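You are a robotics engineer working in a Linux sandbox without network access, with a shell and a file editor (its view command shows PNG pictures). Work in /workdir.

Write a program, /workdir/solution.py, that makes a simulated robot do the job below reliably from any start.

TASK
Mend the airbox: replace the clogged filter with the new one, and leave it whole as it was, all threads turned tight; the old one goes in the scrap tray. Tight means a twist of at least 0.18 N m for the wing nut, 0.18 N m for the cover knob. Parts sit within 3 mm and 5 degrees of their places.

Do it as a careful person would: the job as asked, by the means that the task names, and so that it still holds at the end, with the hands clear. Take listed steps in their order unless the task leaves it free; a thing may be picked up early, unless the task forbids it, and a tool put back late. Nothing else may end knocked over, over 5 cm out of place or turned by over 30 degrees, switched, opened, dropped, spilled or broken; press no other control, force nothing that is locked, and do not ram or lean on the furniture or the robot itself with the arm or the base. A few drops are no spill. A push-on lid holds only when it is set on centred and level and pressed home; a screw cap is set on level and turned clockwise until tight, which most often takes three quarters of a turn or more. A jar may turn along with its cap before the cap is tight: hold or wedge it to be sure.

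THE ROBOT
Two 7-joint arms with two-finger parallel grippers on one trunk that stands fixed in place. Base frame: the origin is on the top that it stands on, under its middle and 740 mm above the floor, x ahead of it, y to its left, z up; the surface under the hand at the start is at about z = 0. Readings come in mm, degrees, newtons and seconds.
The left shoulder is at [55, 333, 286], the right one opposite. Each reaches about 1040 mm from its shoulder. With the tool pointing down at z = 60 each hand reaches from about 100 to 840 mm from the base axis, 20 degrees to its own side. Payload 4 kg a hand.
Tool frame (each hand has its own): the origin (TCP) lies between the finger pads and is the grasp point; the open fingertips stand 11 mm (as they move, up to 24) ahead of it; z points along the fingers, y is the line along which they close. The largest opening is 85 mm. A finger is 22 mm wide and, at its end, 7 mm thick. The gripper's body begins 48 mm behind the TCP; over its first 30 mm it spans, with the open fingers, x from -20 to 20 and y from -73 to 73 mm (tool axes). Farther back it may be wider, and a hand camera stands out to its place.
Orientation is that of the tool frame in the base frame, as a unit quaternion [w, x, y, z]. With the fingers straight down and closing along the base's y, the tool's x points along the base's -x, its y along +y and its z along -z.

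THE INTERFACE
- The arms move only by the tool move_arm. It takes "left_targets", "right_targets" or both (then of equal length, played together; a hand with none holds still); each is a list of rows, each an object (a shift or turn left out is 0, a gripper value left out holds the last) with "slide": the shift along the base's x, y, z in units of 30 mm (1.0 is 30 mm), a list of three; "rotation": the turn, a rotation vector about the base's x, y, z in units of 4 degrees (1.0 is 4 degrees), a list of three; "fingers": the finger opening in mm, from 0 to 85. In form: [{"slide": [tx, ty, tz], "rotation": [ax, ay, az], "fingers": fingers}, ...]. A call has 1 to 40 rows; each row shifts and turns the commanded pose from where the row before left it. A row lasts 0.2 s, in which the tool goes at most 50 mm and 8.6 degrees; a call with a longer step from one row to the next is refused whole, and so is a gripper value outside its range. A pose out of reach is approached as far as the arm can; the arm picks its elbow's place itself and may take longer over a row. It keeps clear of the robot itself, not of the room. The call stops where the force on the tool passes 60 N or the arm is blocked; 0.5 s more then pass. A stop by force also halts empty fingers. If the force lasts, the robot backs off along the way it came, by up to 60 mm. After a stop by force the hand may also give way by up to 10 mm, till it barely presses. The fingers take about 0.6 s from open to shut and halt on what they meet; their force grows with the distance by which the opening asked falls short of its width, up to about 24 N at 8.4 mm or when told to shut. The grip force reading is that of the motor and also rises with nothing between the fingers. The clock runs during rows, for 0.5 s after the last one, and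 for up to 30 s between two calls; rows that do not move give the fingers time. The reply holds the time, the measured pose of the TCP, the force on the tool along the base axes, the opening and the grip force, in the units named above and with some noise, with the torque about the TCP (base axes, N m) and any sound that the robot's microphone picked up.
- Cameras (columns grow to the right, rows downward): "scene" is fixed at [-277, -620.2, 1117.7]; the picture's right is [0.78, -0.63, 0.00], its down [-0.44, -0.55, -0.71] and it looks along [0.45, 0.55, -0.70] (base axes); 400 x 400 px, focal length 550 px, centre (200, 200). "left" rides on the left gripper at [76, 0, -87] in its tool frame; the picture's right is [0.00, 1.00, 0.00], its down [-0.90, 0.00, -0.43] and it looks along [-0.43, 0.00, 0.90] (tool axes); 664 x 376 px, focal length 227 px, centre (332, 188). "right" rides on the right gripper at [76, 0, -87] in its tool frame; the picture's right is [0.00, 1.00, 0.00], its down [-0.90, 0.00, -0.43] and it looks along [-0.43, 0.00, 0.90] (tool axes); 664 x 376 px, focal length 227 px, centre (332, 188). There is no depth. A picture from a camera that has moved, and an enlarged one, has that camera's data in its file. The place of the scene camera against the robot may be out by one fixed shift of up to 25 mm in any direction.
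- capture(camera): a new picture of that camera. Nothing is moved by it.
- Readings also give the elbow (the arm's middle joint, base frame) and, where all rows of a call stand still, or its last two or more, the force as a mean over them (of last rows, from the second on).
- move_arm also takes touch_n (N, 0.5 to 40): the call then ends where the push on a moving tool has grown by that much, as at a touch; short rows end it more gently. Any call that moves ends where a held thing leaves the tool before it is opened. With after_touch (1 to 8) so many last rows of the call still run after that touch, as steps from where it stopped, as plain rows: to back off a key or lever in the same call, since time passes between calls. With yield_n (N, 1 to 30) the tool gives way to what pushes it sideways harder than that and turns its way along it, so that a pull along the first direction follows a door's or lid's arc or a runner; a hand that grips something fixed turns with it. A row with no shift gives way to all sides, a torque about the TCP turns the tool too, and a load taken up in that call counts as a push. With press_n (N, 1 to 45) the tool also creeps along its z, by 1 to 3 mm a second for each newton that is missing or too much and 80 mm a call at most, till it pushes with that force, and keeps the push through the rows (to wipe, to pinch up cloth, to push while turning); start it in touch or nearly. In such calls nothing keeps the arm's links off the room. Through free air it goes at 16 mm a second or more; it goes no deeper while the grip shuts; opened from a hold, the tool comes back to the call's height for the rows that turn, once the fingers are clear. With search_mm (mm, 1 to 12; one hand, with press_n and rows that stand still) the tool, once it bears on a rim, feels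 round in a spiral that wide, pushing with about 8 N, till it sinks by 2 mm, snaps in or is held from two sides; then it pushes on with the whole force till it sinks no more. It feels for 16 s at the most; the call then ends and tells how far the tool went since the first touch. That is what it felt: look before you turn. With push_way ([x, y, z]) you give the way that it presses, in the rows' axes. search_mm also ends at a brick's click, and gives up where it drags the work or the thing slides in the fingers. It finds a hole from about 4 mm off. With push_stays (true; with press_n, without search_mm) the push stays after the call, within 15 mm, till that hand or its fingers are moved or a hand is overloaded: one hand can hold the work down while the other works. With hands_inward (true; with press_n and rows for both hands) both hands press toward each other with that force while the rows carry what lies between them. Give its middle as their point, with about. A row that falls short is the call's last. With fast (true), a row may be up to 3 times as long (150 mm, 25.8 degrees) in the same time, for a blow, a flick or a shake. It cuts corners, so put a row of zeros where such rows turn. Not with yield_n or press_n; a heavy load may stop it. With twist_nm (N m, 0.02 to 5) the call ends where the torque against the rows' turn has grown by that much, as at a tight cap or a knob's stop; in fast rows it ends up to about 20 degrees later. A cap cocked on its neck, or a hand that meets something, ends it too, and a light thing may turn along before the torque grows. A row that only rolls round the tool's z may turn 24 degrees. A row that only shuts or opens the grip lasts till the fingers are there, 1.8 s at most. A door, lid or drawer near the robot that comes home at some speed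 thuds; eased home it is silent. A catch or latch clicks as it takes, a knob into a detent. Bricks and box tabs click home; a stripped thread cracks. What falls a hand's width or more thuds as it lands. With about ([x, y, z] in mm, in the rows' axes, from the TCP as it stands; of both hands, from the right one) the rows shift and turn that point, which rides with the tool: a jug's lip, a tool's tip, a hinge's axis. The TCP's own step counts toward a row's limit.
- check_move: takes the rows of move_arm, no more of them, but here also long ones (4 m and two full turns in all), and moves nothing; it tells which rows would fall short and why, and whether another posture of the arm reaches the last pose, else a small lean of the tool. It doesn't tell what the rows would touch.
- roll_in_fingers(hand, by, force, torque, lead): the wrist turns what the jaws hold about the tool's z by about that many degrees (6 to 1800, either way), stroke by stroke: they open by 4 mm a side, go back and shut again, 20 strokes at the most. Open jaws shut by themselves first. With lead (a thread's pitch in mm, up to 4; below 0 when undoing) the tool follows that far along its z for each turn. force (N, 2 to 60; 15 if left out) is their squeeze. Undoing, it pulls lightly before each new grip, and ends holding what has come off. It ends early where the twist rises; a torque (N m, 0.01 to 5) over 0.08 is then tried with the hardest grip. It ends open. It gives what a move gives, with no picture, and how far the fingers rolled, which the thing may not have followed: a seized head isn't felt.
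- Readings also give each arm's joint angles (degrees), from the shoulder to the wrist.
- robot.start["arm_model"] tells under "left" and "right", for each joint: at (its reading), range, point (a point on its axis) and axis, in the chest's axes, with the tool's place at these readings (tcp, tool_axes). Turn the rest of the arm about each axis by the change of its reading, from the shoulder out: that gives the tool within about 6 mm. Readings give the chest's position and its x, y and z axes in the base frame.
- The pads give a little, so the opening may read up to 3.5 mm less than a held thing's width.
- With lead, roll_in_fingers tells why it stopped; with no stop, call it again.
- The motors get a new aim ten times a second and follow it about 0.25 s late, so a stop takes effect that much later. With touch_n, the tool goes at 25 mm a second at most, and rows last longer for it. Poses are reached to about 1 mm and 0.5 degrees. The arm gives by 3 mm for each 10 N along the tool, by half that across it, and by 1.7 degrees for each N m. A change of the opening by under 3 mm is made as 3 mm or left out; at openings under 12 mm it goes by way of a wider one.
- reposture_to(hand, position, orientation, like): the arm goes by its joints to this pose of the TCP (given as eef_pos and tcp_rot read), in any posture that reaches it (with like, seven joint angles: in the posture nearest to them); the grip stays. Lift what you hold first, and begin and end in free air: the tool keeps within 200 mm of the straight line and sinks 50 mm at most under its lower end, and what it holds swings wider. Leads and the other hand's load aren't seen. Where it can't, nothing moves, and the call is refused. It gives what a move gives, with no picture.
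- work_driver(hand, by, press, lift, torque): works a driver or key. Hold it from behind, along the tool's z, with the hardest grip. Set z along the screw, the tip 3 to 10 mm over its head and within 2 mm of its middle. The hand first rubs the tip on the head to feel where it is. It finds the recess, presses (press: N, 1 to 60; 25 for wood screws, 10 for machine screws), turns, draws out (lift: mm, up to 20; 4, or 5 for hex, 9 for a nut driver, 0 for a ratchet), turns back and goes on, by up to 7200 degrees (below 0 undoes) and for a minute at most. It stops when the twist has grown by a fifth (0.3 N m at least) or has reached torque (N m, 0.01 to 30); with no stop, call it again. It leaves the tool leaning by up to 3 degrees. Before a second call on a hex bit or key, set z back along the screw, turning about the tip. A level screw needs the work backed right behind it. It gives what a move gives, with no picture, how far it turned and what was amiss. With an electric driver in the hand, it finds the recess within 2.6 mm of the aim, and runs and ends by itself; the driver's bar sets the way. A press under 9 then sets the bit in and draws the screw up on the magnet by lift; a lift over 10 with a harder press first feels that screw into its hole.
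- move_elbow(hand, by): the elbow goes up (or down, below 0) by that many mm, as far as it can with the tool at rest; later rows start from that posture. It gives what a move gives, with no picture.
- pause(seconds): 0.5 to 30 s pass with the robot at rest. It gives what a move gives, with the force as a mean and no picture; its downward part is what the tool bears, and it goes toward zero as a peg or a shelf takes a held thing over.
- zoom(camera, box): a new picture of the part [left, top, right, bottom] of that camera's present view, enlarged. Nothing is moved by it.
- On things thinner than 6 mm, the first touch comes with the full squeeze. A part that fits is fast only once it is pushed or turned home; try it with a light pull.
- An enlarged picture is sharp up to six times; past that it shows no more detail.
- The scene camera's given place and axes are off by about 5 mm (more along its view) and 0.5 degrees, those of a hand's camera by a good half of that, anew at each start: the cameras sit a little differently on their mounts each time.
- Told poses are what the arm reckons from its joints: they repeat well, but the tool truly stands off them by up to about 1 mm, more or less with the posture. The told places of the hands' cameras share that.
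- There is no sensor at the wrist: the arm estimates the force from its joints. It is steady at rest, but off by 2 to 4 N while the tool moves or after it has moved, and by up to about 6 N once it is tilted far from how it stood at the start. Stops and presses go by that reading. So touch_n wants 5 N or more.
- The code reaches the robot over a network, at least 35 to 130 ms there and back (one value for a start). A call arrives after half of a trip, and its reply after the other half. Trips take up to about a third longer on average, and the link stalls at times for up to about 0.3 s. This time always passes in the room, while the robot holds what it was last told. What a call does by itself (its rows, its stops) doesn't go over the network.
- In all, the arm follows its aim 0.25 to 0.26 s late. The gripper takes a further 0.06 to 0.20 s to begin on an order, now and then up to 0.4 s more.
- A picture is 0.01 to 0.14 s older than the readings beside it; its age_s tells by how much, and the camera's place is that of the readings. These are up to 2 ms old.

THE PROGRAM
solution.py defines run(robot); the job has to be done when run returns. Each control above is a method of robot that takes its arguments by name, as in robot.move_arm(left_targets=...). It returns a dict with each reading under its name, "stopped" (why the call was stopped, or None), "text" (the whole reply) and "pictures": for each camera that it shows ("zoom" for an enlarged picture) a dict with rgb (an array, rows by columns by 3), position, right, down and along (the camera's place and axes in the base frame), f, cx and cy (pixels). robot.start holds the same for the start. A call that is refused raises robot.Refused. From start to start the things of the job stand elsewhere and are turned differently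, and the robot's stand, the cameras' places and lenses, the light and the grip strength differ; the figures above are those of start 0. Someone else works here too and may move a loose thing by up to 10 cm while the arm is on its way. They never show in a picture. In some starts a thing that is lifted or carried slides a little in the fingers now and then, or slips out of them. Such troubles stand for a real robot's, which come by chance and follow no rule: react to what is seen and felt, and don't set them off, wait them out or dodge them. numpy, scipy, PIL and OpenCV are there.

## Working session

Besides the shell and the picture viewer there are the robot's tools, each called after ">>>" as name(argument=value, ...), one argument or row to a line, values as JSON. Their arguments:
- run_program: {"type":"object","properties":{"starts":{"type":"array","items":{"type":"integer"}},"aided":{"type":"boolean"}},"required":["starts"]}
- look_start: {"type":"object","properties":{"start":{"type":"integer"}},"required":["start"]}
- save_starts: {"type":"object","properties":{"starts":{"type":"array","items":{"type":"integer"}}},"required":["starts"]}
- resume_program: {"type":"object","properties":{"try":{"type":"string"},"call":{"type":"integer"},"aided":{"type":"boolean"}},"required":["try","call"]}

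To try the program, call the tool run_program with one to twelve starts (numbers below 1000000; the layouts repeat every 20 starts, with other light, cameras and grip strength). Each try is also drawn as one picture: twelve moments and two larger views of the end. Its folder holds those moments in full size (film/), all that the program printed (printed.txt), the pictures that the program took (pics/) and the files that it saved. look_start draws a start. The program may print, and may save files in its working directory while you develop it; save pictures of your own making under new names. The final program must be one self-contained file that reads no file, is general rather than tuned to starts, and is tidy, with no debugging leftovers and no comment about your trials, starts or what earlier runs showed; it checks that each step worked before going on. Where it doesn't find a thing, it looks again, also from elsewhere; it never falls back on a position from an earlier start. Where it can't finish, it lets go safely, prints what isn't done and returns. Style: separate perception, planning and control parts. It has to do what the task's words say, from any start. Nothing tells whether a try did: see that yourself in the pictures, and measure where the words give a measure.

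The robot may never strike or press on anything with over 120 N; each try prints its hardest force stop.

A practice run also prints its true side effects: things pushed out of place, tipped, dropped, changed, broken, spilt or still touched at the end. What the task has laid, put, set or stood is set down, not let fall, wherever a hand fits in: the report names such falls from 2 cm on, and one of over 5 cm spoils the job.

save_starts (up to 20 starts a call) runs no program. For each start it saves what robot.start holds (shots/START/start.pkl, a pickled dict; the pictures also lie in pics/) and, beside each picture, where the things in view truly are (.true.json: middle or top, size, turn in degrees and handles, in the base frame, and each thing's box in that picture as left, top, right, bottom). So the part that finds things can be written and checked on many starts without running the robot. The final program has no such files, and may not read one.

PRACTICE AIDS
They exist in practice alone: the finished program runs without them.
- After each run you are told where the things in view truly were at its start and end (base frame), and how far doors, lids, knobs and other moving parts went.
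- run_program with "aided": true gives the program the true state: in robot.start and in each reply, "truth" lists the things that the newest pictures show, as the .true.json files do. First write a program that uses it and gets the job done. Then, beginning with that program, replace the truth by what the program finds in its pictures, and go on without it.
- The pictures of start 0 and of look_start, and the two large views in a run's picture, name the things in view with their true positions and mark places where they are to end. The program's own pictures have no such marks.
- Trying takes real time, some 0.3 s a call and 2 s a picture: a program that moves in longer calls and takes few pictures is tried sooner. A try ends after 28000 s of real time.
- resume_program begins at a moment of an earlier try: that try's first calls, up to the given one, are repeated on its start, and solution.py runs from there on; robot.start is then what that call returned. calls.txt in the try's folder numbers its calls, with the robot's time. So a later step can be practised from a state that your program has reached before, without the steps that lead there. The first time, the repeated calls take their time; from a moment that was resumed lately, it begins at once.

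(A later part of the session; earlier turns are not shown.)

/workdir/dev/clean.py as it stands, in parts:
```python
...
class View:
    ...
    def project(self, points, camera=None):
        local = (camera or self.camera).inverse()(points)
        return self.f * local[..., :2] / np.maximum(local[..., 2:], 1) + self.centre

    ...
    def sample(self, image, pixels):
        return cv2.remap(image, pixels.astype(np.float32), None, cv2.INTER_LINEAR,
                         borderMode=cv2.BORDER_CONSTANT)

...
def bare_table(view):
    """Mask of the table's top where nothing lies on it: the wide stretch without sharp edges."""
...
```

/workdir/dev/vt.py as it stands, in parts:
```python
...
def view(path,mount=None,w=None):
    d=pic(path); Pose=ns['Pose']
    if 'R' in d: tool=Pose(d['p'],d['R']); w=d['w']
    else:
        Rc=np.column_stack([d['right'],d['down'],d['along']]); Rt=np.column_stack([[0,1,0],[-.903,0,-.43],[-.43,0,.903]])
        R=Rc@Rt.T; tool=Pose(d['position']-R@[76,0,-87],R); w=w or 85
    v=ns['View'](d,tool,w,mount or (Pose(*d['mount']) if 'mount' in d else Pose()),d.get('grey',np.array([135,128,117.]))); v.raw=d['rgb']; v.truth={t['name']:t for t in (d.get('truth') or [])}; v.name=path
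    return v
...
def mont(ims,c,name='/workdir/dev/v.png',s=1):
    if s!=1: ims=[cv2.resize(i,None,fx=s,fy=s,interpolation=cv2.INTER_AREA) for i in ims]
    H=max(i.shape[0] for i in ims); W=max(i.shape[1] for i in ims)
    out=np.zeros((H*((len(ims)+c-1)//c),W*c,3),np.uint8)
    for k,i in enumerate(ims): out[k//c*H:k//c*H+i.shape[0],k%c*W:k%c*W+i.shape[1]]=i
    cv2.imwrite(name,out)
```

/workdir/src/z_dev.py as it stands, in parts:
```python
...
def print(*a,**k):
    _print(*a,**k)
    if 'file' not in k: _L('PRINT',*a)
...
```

View /workdir/dev/v.png

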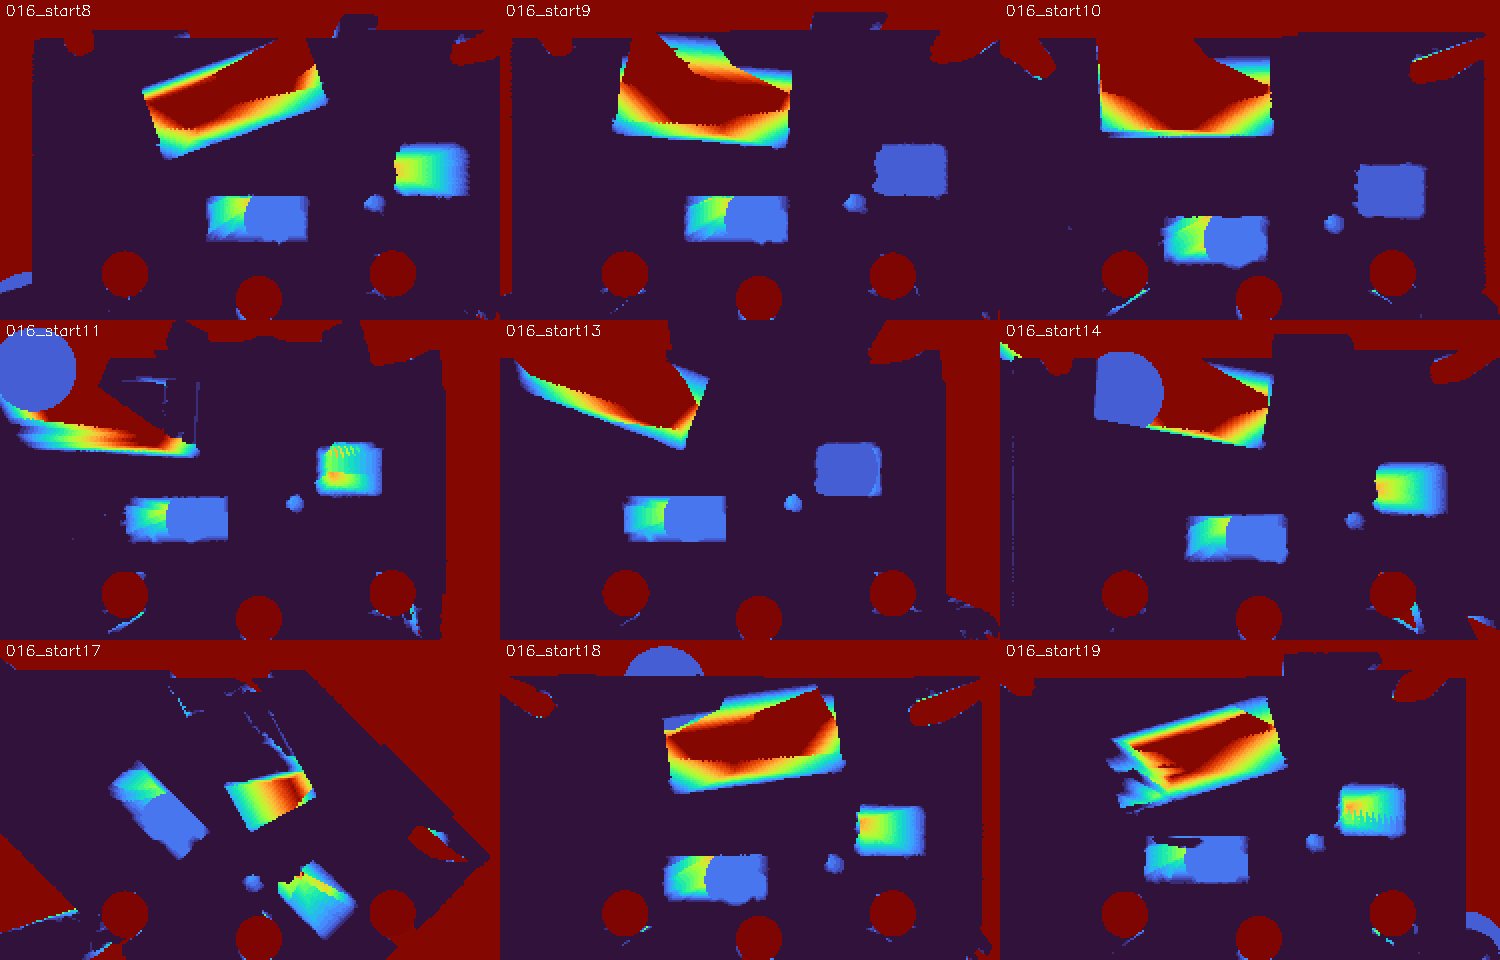

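```bash
cd /workdir/runs/016_start13; grep -n "PRINT" log.txt | head -20; n=$(grep -n "met something" log.txt | head -1 | cut -d: -f1); sed -n "$((n-16)),$((n+8))p" log.txt | cut -c1-260
```

```text
381:PRINT put on the wing nut: the fingers met something on their way down
481:PRINT put on the wing nut: stopped in row 31 (right hand): the torque grew by the amount asked
505:PRINT put on the wing nut: stopped in row 23 (right hand): the torque grew by the amount asked
521:PRINT put on the wing nut: stopped in row 24 (right hand): the torque grew by the amount asked
537:PRINT put on the wing nut: stopped in row 10 (right hand): the torque grew by the amount asked
553:PRINT put on the wing nut: stopped in row 12 (right hand): the torque grew by the amount asked
567:PRINT Not done: put on the wing nut; put on the cover; put on the cover knob
   v064 recognise put_on>slip_on>see_in_hand retainer met [0.64, 0.65, 0.23] [250.73 150.04  85.45] tilt 1.0 spin 0 col 0.96 T [251.0, 150.0, 92.0] [86.0, 97.0] -90.0 0 0.2s
   v064 on_level put_on>slip_on>see_in_hand retainer met [0.61] [250.37 150.35  86.01] tilt 0.2 spin 0 col 0.96 T [251.0, 150.0, 92.0] [86.0, 97.0] -90.0 0 0.0s
#323 t484 r put_on>release>fingers 3 [250.8 150.  114.3] yaw -30 w 42.0 F [1.8 1.1 1.6] Mz -0.02 J [ 50.  43. -32.  87.  25.  56.  62.] E [ 250. -116.  594.] 
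#324 t485 r put_on>locate>travel>rise 2 [251.1 149.8 166.8] yaw -30 w 42.0 F [ 0.8 -0.1 -0.2] Mz -0.19 J [ 49.  40. -34.  84.  23.  64.  64.] E [ 240. -135.  613.] 
#325 t485 r put_on>locate>travel>move 1 [251.  149.9 166.3] yaw -30 w 42.0 F [ 0.9  0.  -0.2] Mz -0.2 J [ 49.  40. -34.  83.  23.  64.  64.] E [ 240. -135.  612.] 
   v065 recognise put_on>locate>see_on_stud retainer met [0.67] [250.53 150.53  86.31] tilt 0.0 spin 0 col 0.99 T [251.0, 150.0, 92.0] [86.0, 97.0] -90.0 0 0.1s
   v065 on_level put_on>locate>see_on_stud retainer met [0.67] [250.62 150.46  86.01] tilt 0.0 spin 0 col 0.99 T [251.0, 150.0, 92.0] [86.0, 97.0] -90.0 0 0.0s
#327 t486 r put_on>rise 1 [249.9 149.8 178.8] yaw -30 w 42.0 F [ 3.8  1.2 -0.3] Mz 0.11 J [ 49.  39. -34.  82.  22.  65.  65.] E [ 237. -138.  616.] 
#328 t488 r put_on>locate>travel>move 4 [179.5   9.3 165.8] yaw -6 w 46.1 F [1.3 0.8 1.6] Mz -0.05 J [ 36.  24. -45. 114.  22.  51.  81.] E [ 200. -236.  672.] 
#329 t489 r put_on>locate>travel>move 3 [179.4   9.3  68.2] yaw -7 w 46.1 F [-0.2  1.1  0.6] Mz 0.03 J [ 45.  35. -35. 120.  34.  35.  70.] E [ 232. -167.  633.] 
   v066 recognise put_on>locate>see_on_table wing nut met [0.66, 0.66, 0.65] [179.33  10.     0.12] tilt 0.0 spin 173 col 1.00 T [180.0, 10.0, 10.0] [0.0, 19.0] -7.0 0 0.5s
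   v066 on_level put_on>locate>see_on_table wing nut met [0.67] [179.38   9.99   0.  ] tilt 0.0 spin 173 col 1.00 T [180.0, 10.0, 10.0] [0.0, 19.0] -7.0 0 0.0s
#331 t490 r put_on>take_from_table>grasp>move 1 [179.2  10.1  68.7] yaw -7 w 46.1 F [0.7 1.9 0.2] Mz 0.05 J [ 45.  35. -35. 120.  34.  35.  70.] E [ 232. -167.  634.] 
#332 t493 r put_on>take_from_table>grasp>feel_down>rise 11 [179.4  10.6  30.8] yaw -7 w 46.1 F [ 0.2  1.4 -1.3] Mz -0.11 J [ 49.  39. -29. 122.  39.  29.  65.] E [ 237. -134.  614.] stopped in row 11 (right hand): the force on the tool changed by as much as wa
#333 t494 r put_on>take_from_table>grasp>feel_down>rise 1 [179.8  10.6  30.4] yaw -6 w 46.1 F [1.1 2.8 4.4] Mz -0.22 J [ 49.  39. -29. 122.  39.  28.  65.] E [ 236. -134.  614.] 
#334 t495 r put_on>take_from_table>grasp>feel_down>rise 1 [179.3   9.6  30.1] yaw -7 w 46.1 F [2.1 1.2 1.4] Mz -0.34 J [ 49.  39. -29. 122.  39.  28.  65.] E [ 237. -134.  614.] 
PRINT put on the wing nut: the fingers met something on their way down
#335 t496 r let_go>withdraw>fingers 3 [179.5   9.8  31. ] yaw -7 w 53.9 F [ 1.2  1.  -0.2] Mz -0.17 J [ 49.  39. -29. 122.  39.  29.  65.] E [ 236. -135.  614.] 
#336 t499 r let_go>withdraw>rise 12 [179.5   9.6 201.2] yaw -7 w 53.9 F [2.7 1.4 0. ] Mz -0.39 J [ 33.  21. -49. 110.  19.  57.  84.] E [ 188. -256.  680.] 
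#337 t500 l let_go>withdraw>fingers 3 [280.4 559.9 419.7] yaw 180 w 85.3 F [ 3.4 -2.4  0.6] Mz 0.11 J [-35.   0.  11.  86.   0.  94.  47.] E [ 60. 336. 707.] 
#338 t501 l let_go>withdraw>rise 1 [280.4 559.9 419.7] yaw 180 w 85.3 F [ 3.4 -2.5  0.6] Mz 0.11 J [-35.   0.  11.  86.   0.  94.  47.] E [ 60. 336. 707.] 
#339 t502 r put_on>locate>travel>move 3 [179.2   9.9  69.8] yaw -6 w 46.1 F [0.4 3.1 0.7] Mz -0.16 J [ 44.  35. -36. 120.  35.  36.  69.] E [ 235. -168.  632.] 
   v067 recognise put_on>locate>see_on_table wing nut met [0.66, 0.66, 0.65] [179.68   9.43  -0.11] tilt 0.0 spin 173 col 1.00 T [180.0, 10.0, 10.0] [0.0, 19.0] -7.0 0 0.5s
   v067 on_level put_on>locate>see_on_table wing nut met [0.66] [179.63   9.44  -0.  ] tilt 0.0 spin 173 col 1.00 T [180.0, 10.0, 10.0] [0.0, 19.0] -7.0 0 0.0s
#341 t504 r put_on>take_from_table>grasp>move 1 [179.2   9.7  69.8] yaw -7 w 46.1 F [-0.1  2.6  2.1] Mz -0.16 J [ 44.  35. -36. 120.  35.  36.  69.] E [ 235. -168.  633.] 
```

```bash
cd /workdir/dev; cat > t13.py <<'E'
from vt import *
exec(open('clean.py').read(),ns); globals().update(ns)
def survey_views(run):
    out=[]
    for f in sorted(glob.glob(run+'/v0[0-9]*.pkl')):
        d=pickle.load(open(f,'rb'))
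        if d['who'].endswith('survey') and d['f']<260: out.append(view(f[:-4]))
        if 'measure' in d['who']: break
    return out[-4:]
if __name__=='__main__':
  ims=[]
  for k in (17,11,19):
    for v in survey_views(f'/workdir/runs/016_start{k}'):
        im=v.raw[...,::-1].copy(); b=bare_table(v); im[b,1]=np.minimum(255,im[b,1].astype(int)+45); ims.append(im)
  mont(ims,4,s=.66)
E
python3 t13.py
```

```text
(no output)
```

View /workdir/dev/v.png

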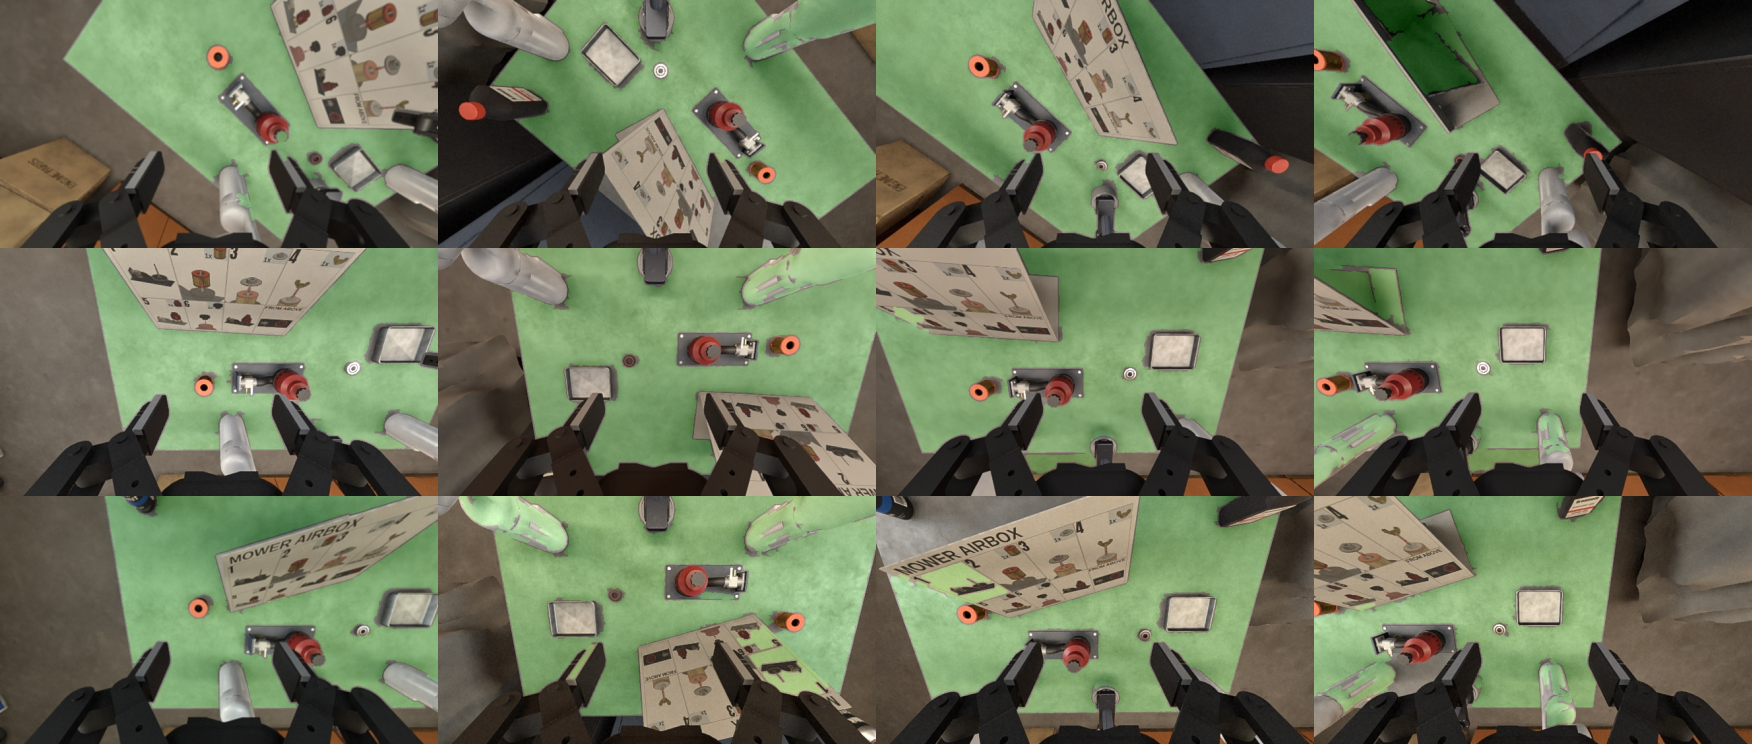

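```bash
cd /workdir/dev; python3 - <<'E'
import pickle,glob
last=None
for f in sorted(glob.glob('/workdir/runs/016_start13/v*.pkl')):
    d=pickle.load(open(f,'rb'))
    for t in d['truth']:
        if t['name']=='cover knob':
            s=(t.get('centre'),t.get('tilt'))
            if s!=last: print(f[-8:],d['who'],s,d['p'].round()); last=s
E
```

```text
v001.pkl survey ([250.0, 150.0, 136.0], 0) [360. 380. 420.]
v018.pkl take_off>take_from_stud>unscrew>check_on_stud>see_on_stud ([250.0, 150.0, 137.0], 0) [250. 150. 156.]
v020.pkl take_off>take_from_stud>unscrew>check_on_stud>see_on_stud ([250.0, 150.0, 138.0], 0) [250. 150. 157.]
v022.pkl take_off>take_from_stud>unscrew>check_on_stud>see_on_stud ([250.0, 150.0, 139.0], 0) [250. 150. 158.]
v024.pkl take_off>take_from_stud>unscrew>check_on_stud>see_on_stud ([250.0, 150.0, 140.0], 0) [250. 150. 159.]
v026.pkl take_off>take_from_stud>unscrew>check_on_stud>see_on_stud ([250.0, 150.0, 141.0], 0) [250. 150. 160.]
v028.pkl take_off>park>lower_onto>see_in_hand ([238.0, -11.0, 43.0], 0) [239. -11.  62.]
v029.pkl take_off>see_on_table ([240.0, -11.0, 12.0], 0) [240. -10.  73.]
v048.pkl take_off>locate>see_on_stud ([175.0, -36.0, 12.0], 0) [250. 150. 165.]
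v067.pkl put_on>locate>see_on_table ([174.0, -41.0, 14.0], 53) [179.  10.  70.]
v068.pkl put_on>slip_on>see_in_hand ([174.0, -42.0, 14.0], 53) [180.  10.  39.]
```

```bash
cd /workdir/dev; cat > t14.py <<'E'
from t13 import *
ims=[]
vs=survey_views('/workdir/runs/016_start9')
for z in (5,30,45,60,75):
    g=np.stack(np.meshgrid(np.arange(290,110,-.75),np.arange(230,-90,-.75),indexing='ij'),-1); g=np.dstack([g,np.full(g.shape[:2],z)])
    ch=[cv2.cvtColor(v.sample(v.raw,v.project(g)),cv2.COLOR_RGB2GRAY) for v in (vs[0],vs[1],vs[3])]
    ims.append(np.dstack(ch))
for k in (17,11,19):
    vs=survey_views(f'/workdir/runs/016_start{k}')
    for v in vs:
        b=bare_table(v); g=(v.rgb[...,1]/v.grey[1])[b]; print(k,np.percentile(g,[.5,2,5,20,50,80,95,99]).round(2))
mont(ims,3)
E
python3 t14.py; grep -n "PRINT" ../runs/016_start11/log.txt | head -5;  python3 - <<'E'
import pickle,glob
for run in sorted(glob.glob('/workdir/runs/01[56]_start*')):
  last={}
  for f in sorted(glob.glob(run+'/v*.pkl')):
    d=pickle.load(open(f,'rb'))
    for t in d['truth']:
        c=t.get('centre') or t.get('top'); z=t.get('foot_top_z',[0])[0]
        p=last.get(t['name'])
        if p and z<5 and p[1]<5 and max(abs(c[0]-p[0][0]),abs(c[1]-p[0][1]))>8: print(run[-11:],f[-8:],t['name'],p[0],'->',c,t.get('tilt'),d['who'],d['p'].round())
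        last[t['name']]=(c,z)
E
```

```text
17 [0.64 0.73 0.79 0.96 1.03 1.08 1.14 1.18]
17 [0.58 0.66 0.71 0.84 1.01 1.12 1.19 1.24]
17 [0.47 0.53 0.62 0.79 1.06 1.15 1.21 1.25]
17 [0.06 0.12 0.17 0.66 0.95 1.1  1.17 1.19]
11 [0.75 0.79 0.81 0.86 0.99 1.06 1.1  1.13]
11 [0.66 0.73 0.81 0.92 1.03 1.11 1.24 1.32]
11 [0.57 0.66 0.75 0.9  1.   1.07 1.13 1.2 ]
11 [0.4  0.51 0.59 0.88 1.   1.12 1.2  1.26]
19 [0.57 0.62 0.69 0.81 0.97 1.05 1.1  1.13]
19 [0.7  0.77 0.82 0.95 1.07 1.19 1.31 1.44]
19 [0.67 0.77 0.84 0.93 1.04 1.14 1.24 1.33]
19 [0.59 0.72 0.79 0.91 1.02 1.14 1.23 1.33]
303:PRINT put the clogged filter in the scrap tray: the arm cannot bring it to the tray
311:PRINT put the clogged filter in the scrap tray: the arm cannot bring it to the tray
319:PRINT put the clogged filter in the scrap tray: the arm cannot bring it to the tray
327:PRINT put the clogged filter in the scrap tray: the arm cannot bring it to the tray
335:PRINT put the clogged filter in the scrap tray: the arm cannot bring it to the tray
/015_start1 v054.pkl new filter [165.0, 319.0, 25.0] -> [239.0, 312.0, 25.0] 0 put_on>take_from_table>locate>see_on_table [239. 311.  94.]
/015_start3 v057.pkl filter retainer [-21.0, 149.0, 6.0] -> [-25.0, 231.0, 6.0] 0 put_on>locate>see_on_table [-21. 150.  71.]
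/015_start5 v051.pkl new filter [243.0, 462.0, 25.0] -> [23.0, 164.0, 33.0] 18 put_on>take_from_table>park>lower_onto>see_in_hand [ 22. 166.  56.]
/015_start5 v052.pkl new filter [23.0, 164.0, 33.0] -> [23.0, 144.0, 33.0] 18 let_go>unload>park>lower_onto>see_in_hand [ 22. 146.  56.]
/015_start5 v081.pkl airbox cover [160.0, -10.0, 44.0] -> [166.0, 4.0, 44.0] 0 put_on>locate>see_on_table [161.  -7. 137.]
/015_start6 v049.pkl new filter [362.0, 444.0, 25.0] -> [362.0, -70.0, 25.0] 0 put_on>take_from_table>park>lower_onto>see_in_hand [360. -70.  56.]
/015_start7 v051.pkl clogged filter [352.0, 165.0, 38.0] -> [338.0, 179.0, 29.0] 90 scrap>locate>see_on_table [338. 172.  97.]
016_start13 v048.pkl cover knob [240.0, -11.0, 12.0] -> [175.0, -36.0, 12.0] 0 take_off>locate>see_on_stud [250. 150. 165.]
016_start16 v051.pkl leaflet [491.0, 55.0, 133.0] -> [519.0, 54.0, 133.0] 0 scrap [556. -86. 240.]
016_start16 v054.pkl leaflet [519.0, 54.0, 133.0] -> [555.0, 75.0, 133.0] 0 scrap [557. -84. 130.]
016_start16 v057.pkl clogged filter [479.0, -271.0, 25.0] -> [488.0, -251.0, 25.0] 0 scrap>locate>see_on_table [ 503. -214.   97.]
016_start16 v064.pkl clogged filter [410.0, -235.0, 25.0] -> [396.0, -228.0, 25.0] 0 scrap>locate>search [ 480. -271.  261.]
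016_start17 v051.pkl leaflet [496.0, 39.0, 133.0] -> [522.0, -14.0, 133.0] 0 scrap [476.  61. 113.]
016_start19 v064.pkl clogged filter [482.0, -164.0, 25.0] -> [449.0, -155.0, 25.0] 0 scrap>locate>see_on_table [ 482. -163.   96.]
```

View /workdir/dev/v.png

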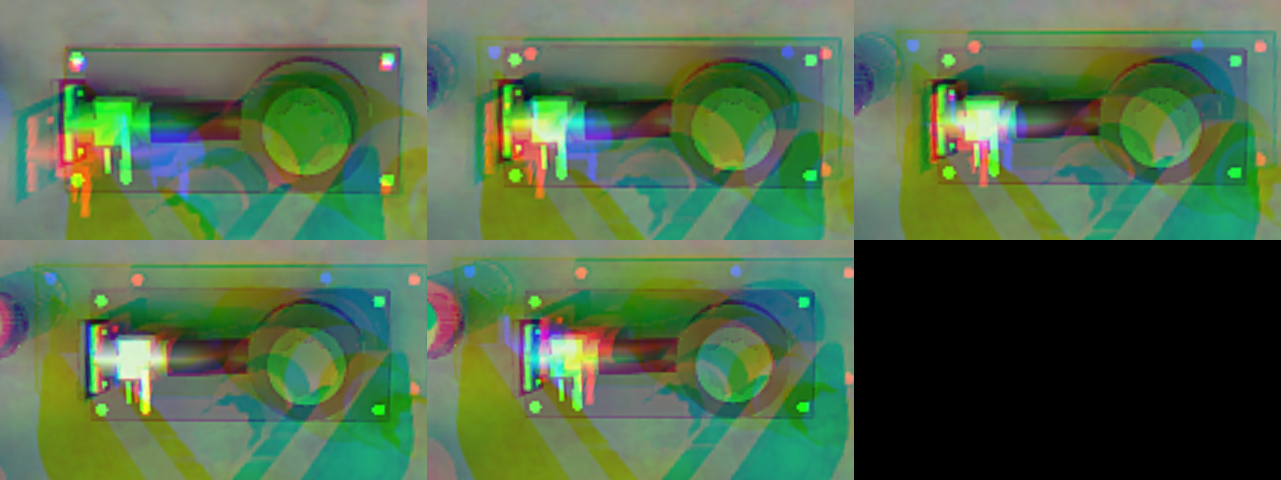

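```bash
cd /workdir/runs; for r in 016_start11 016_start19 016_start16; do echo $r; grep -n "retainer met\|PRINT" $r/log.txt | cut -c1-200 | head -9; done; grep -n "clogged filter met\|PRINT" 016_start19/log.txt | cut -c1-210 | tail -22
```

```text
016_start11
275:   v047 recognise take_off>locate>see_on_stud retainer met [0.72] [249.27 149.31  86.22] tilt 0.0 spin -0 col 0.99 T [250.0, 150.0, 92.0] [86.0, 97.0] -90.0 0 0.1s
276:   v047 on_level take_off>locate>see_on_stud retainer met [0.72] [249.34 149.28  86.  ] tilt 0.0 spin -0 col 0.99 T [250.0, 150.0, 92.0] [86.0, 97.0] -90.0 0 0.0s
285:   v048 recognise take_off>park>lower_onto>see_in_hand retainer met [0.63, 0.63, 0.63] [499.49  69.57  30.16] tilt 0.4 spin 0 col 0.98 T [500.0, 70.0, 36.0] [30.0, 41.0] -90.0 0 0.1s
286:   v048 on_level take_off>park>lower_onto>see_in_hand retainer met [0.62] [499.5   69.62  30.11] tilt 0.0 spin 0 col 0.98 T [500.0, 70.0, 36.0] [30.0, 41.0] -90.0 0 0.0s
291:   v049 recognise take_off>park>lower_onto>see_in_hand retainer met [0.6, 0.59, 0.19] [499.14  70.05   7.86] tilt 0.4 spin -0 col 0.96 T [500.0, 70.0, 13.0] [8.0, 19.0] -87.0 0 0.1s
297:   v050 recognise take_off>see_on_table retainer met [0.68] [499.18  69.9   -0.28] tilt 0.0 spin -0 col 1.00 T [500.0, 71.0, 6.0] [0.0, 11.0] -87.0 0 0.1s
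298:   v050 on_level take_off>see_on_table retainer met [0.69] [499.06  69.95  -0.  ] tilt 0.0 spin -0 col 1.00 T [500.0, 71.0, 6.0] [0.0, 11.0] -87.0 0 0.0s
303:PRINT put the clogged filter in the scrap tray: the arm cannot bring it to the tray
311:PRINT put the clogged filter in the scrap tray: the arm cannot bring it to the tray
016_start19
277:   v048 recognise take_off>locate>see_on_stud retainer met [0.66] [200.23  99.48  86.39] tilt 0.0 spin -0 col 0.99 T [200.0, 100.0, 92.0] [86.0, 97.0] -90.0 0 0.1s
278:   v048 on_level take_off>locate>see_on_stud retainer met [0.65] [200.36  99.44  86.01] tilt 0.0 spin -0 col 0.99 T [200.0, 100.0, 92.0] [86.0, 97.0] -90.0 0 0.0s
287:   v049 recognise take_off>park>lower_onto>see_in_hand retainer met [0.57, 0.57, 0.57] [ 359.21 -110.83   30.58] tilt 0.4 spin -30 col 1.00 T [359.0, -111.0, 36.0] [30.0, 42.0] -120.0 0 0.1s
288:   v049 on_level take_off>park>lower_onto>see_in_hand retainer met [0.54] [ 359.13 -110.76   30.61] tilt 0.3 spin -30 col 1.00 T [359.0, -111.0, 36.0] [30.0, 42.0] -120.0 0 0.0s
294:   v050 recognise take_off>see_on_table retainer met [0.64] [ 359.43 -110.8     0.19] tilt 0.0 spin -30 col 1.00 T [359.0, -110.0, 6.0] [0.0, 11.0] -120.0 0 0.1s
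295:   v050 on_level take_off>see_on_table retainer met [0.64] [ 359.48 -110.86    0.  ] tilt 0.0 spin -30 col 1.00 T [359.0, -110.0, 6.0] [0.0, 11.0] -120.0 0 0.0s
313:PRINT put the clogged filter in the scrap tray: the tray is not where it was
343:PRINT put the clogged filter in the scrap tray: the tray is not where it was
348:PRINT clearing the right hand: the right arm did not get where it was sent
016_start16
280:   v047 recognise take_off>locate>see_on_stud retainer met [0.77] [149.58   0.06  86.38] tilt 0.0 spin -0 col 0.99 T [150.0, 0.0, 92.0] [86.0, 97.0] -90.0 0 0.1s
281:   v047 on_level take_off>locate>see_on_stud retainer met [0.76] [149.71   0.03  86.01] tilt 0.0 spin -0 col 0.99 T [150.0, 0.0, 92.0] [86.0, 97.0] -90.0 0 0.0s
290:   v048 recognise take_off>park>lower_onto>see_in_hand retainer met [0.62, 0.62, 0.62] [299.56  89.37  28.51] tilt 0.3 spin -60 col 1.00 T [300.0, 89.0, 34.0] [29.0, 40.0] -150.0 0 0.1s
291:   v048 on_level take_off>park>lower_onto>see_in_hand retainer met [0.61] [299.48  89.69  29.01] tilt 0.3 spin -60 col 1.00 T [300.0, 89.0, 34.0] [29.0, 40.0] -150.0 0 0.0s
297:   v049 recognise take_off>see_on_table retainer met [0.77] [299.73  89.88   0.31] tilt 0.0 spin -60 col 1.00 T [300.0, 90.0, 6.0] [0.0, 11.0] -150.0 0 0.1s
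298:   v049 on_level take_off>see_on_table retainer met [0.76] [299.76  89.76   0.01] tilt 0.0 spin -60 col 1.00 T [300.0, 90.0, 6.0] [0.0, 11.0] -150.0 0 0.0s
315:PRINT put the clogged filter in the scrap tray: the tray is not where it was
338:PRINT put the clogged filter in the scrap tray: the tray is not where it was
361:PRINT put the clogged filter in the scrap tray: it slipped out of the fingers
333:   v054 recognise scrap>locate>see_on_table clogged filter met [0.5] [ 490.89 -172.95    0.37] tilt 0.0 spin -16 col 0.76 T [491.0, -173.0, 25.0] [0.0, 50.0] -112.0 0 0.1s
334:   v054 on_level scrap>locate>see_on_table clogged filter met [0.5] [ 490.97 -173.03    0.  ] tilt 0.0 spin -16 col 0.76 T [491.0, -173.0, 25.0] [0.0, 50.0] -112.0 0 0.0s
343:PRINT put the clogged filter in the scrap tray: the tray is not where it was
348:PRINT clearing the right hand: the right arm did not get where it was sent
362:   v056 recognise scrap>locate>see_on_table clogged filter met [0.5] [ 470.52 -163.73    0.25] tilt 0.0 spin 162 col 0.76 T [470.0, -164.0, 25.0] [0.0, 50.0] 67.0 0 0.1s
363:   v056 on_level scrap>locate>see_on_table clogged filter met [0.48] [ 470.57 -163.8     0.  ] tilt 0.0 spin 162 col 0.76 T [470.0, -164.0, 25.0] [0.0, 50.0] 67.0 0 0.0s
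375:PRINT put the clogged filter in the scrap tray: the tray is not where it was
379:   v059 recognise let_go>unload>park>lower_onto>see_in_hand clogged filter met [0.42, 0.43, 0.19] [ 479.2  -171.19   25.6 ] tilt 2.8 spin 134 col 0.55 T [479.0, -172.0, 51.0] [25.0, 77.0] 36.0 2 0.2s
392:   v060 recognise scrap>locate>see_on_table clogged filter met [0.49] [ 479.36 -171.45    0.36] tilt 0.0 spin 134 col 0.76 T [479.0, -171.0, 25.0] [0.0, 50.0] 36.0 0 0.1s
393:   v060 on_level scrap>locate>see_on_table clogged filter met [0.47] [ 479.44 -171.54    0.  ] tilt 0.0 spin 134 col 0.75 T [479.0, -171.0, 25.0] [0.0, 50.0] 36.0 0 0.0s
403:PRINT put the clogged filter in the scrap tray: the tray is not where it was
407:   v062 recognise let_go>unload>park>lower_onto>see_in_hand clogged filter met [0.36, 0.2, 0.15] [ 482.29 -163.29   29.2 ] tilt 7.2 spin -120 col 0.65 T [481.0, -168.0, 55.0] [23.0, 87.0] 142.0 11 0.2s
421:   v063 recognise scrap>locate>see_on_table clogged filter met [0.49] [ 481.9  -164.03    0.01] tilt 0.0 spin -120 col 0.75 T [482.0, -164.0, 25.0] [0.0, 50.0] 141.0 0 0.1s
422:   v063 on_level scrap>locate>see_on_table clogged filter met [0.49] [ 481.9  -164.03    0.  ] tilt 0.0 spin -120 col 0.75 T [482.0, -164.0, 25.0] [0.0, 50.0] 141.0 0 0.0s
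430:PRINT put the clogged filter in the scrap tray: it slipped out of the fingers
437:   v064 recognise scrap>locate>see_on_table clogged filter met [0.07] NONE T [449.0, -155.0, 25.0] [0.0, 50.0] 143.0 0 0.1s
439:   v066 recognise scrap>locate>search>spot clogged filter met [0.51] [ 449.48 -156.07   -0.2 ] tilt 0.0 spin -120 col 0.94 T [449.0, -155.0, 25.0] [0.0, 50.0] 143.0 0 0.1s
442:   v067 recognise scrap>locate>see_on_table clogged filter met [0.41] [ 448.52 -154.68   -1.88] tilt 0.0 spin -120 col 0.77 T [449.0, -155.0, 25.0] [0.0, 50.0] 143.0 0 0.1s
443:   v067 on_level scrap>locate>see_on_table clogged filter met [0.51] [ 448.93 -155.8    -0.  ] tilt 0.0 spin -120 col 0.78 T [449.0, -155.0, 25.0] [0.0, 50.0] 143.0 0 0.0s
451:PRINT put the clogged filter in the scrap tray: the tray is not where it was
455:   v069 recognise let_go>unload>park>lower_onto>see_in_hand clogged filter met [0.38, 0.26, 0.31] [ 481.05 -212.84   23.85] tilt 1.7 spin 44 col 0.53 T [481.0, -212.0, 49.0] [24.0, 74.0] -54.0 0 0.2s
471:PRINT Not done: put the clogged filter in the scrap tray; put on the new filter; put on the retainer; put on the wing nut; put on the cover; put on the cover knob
```

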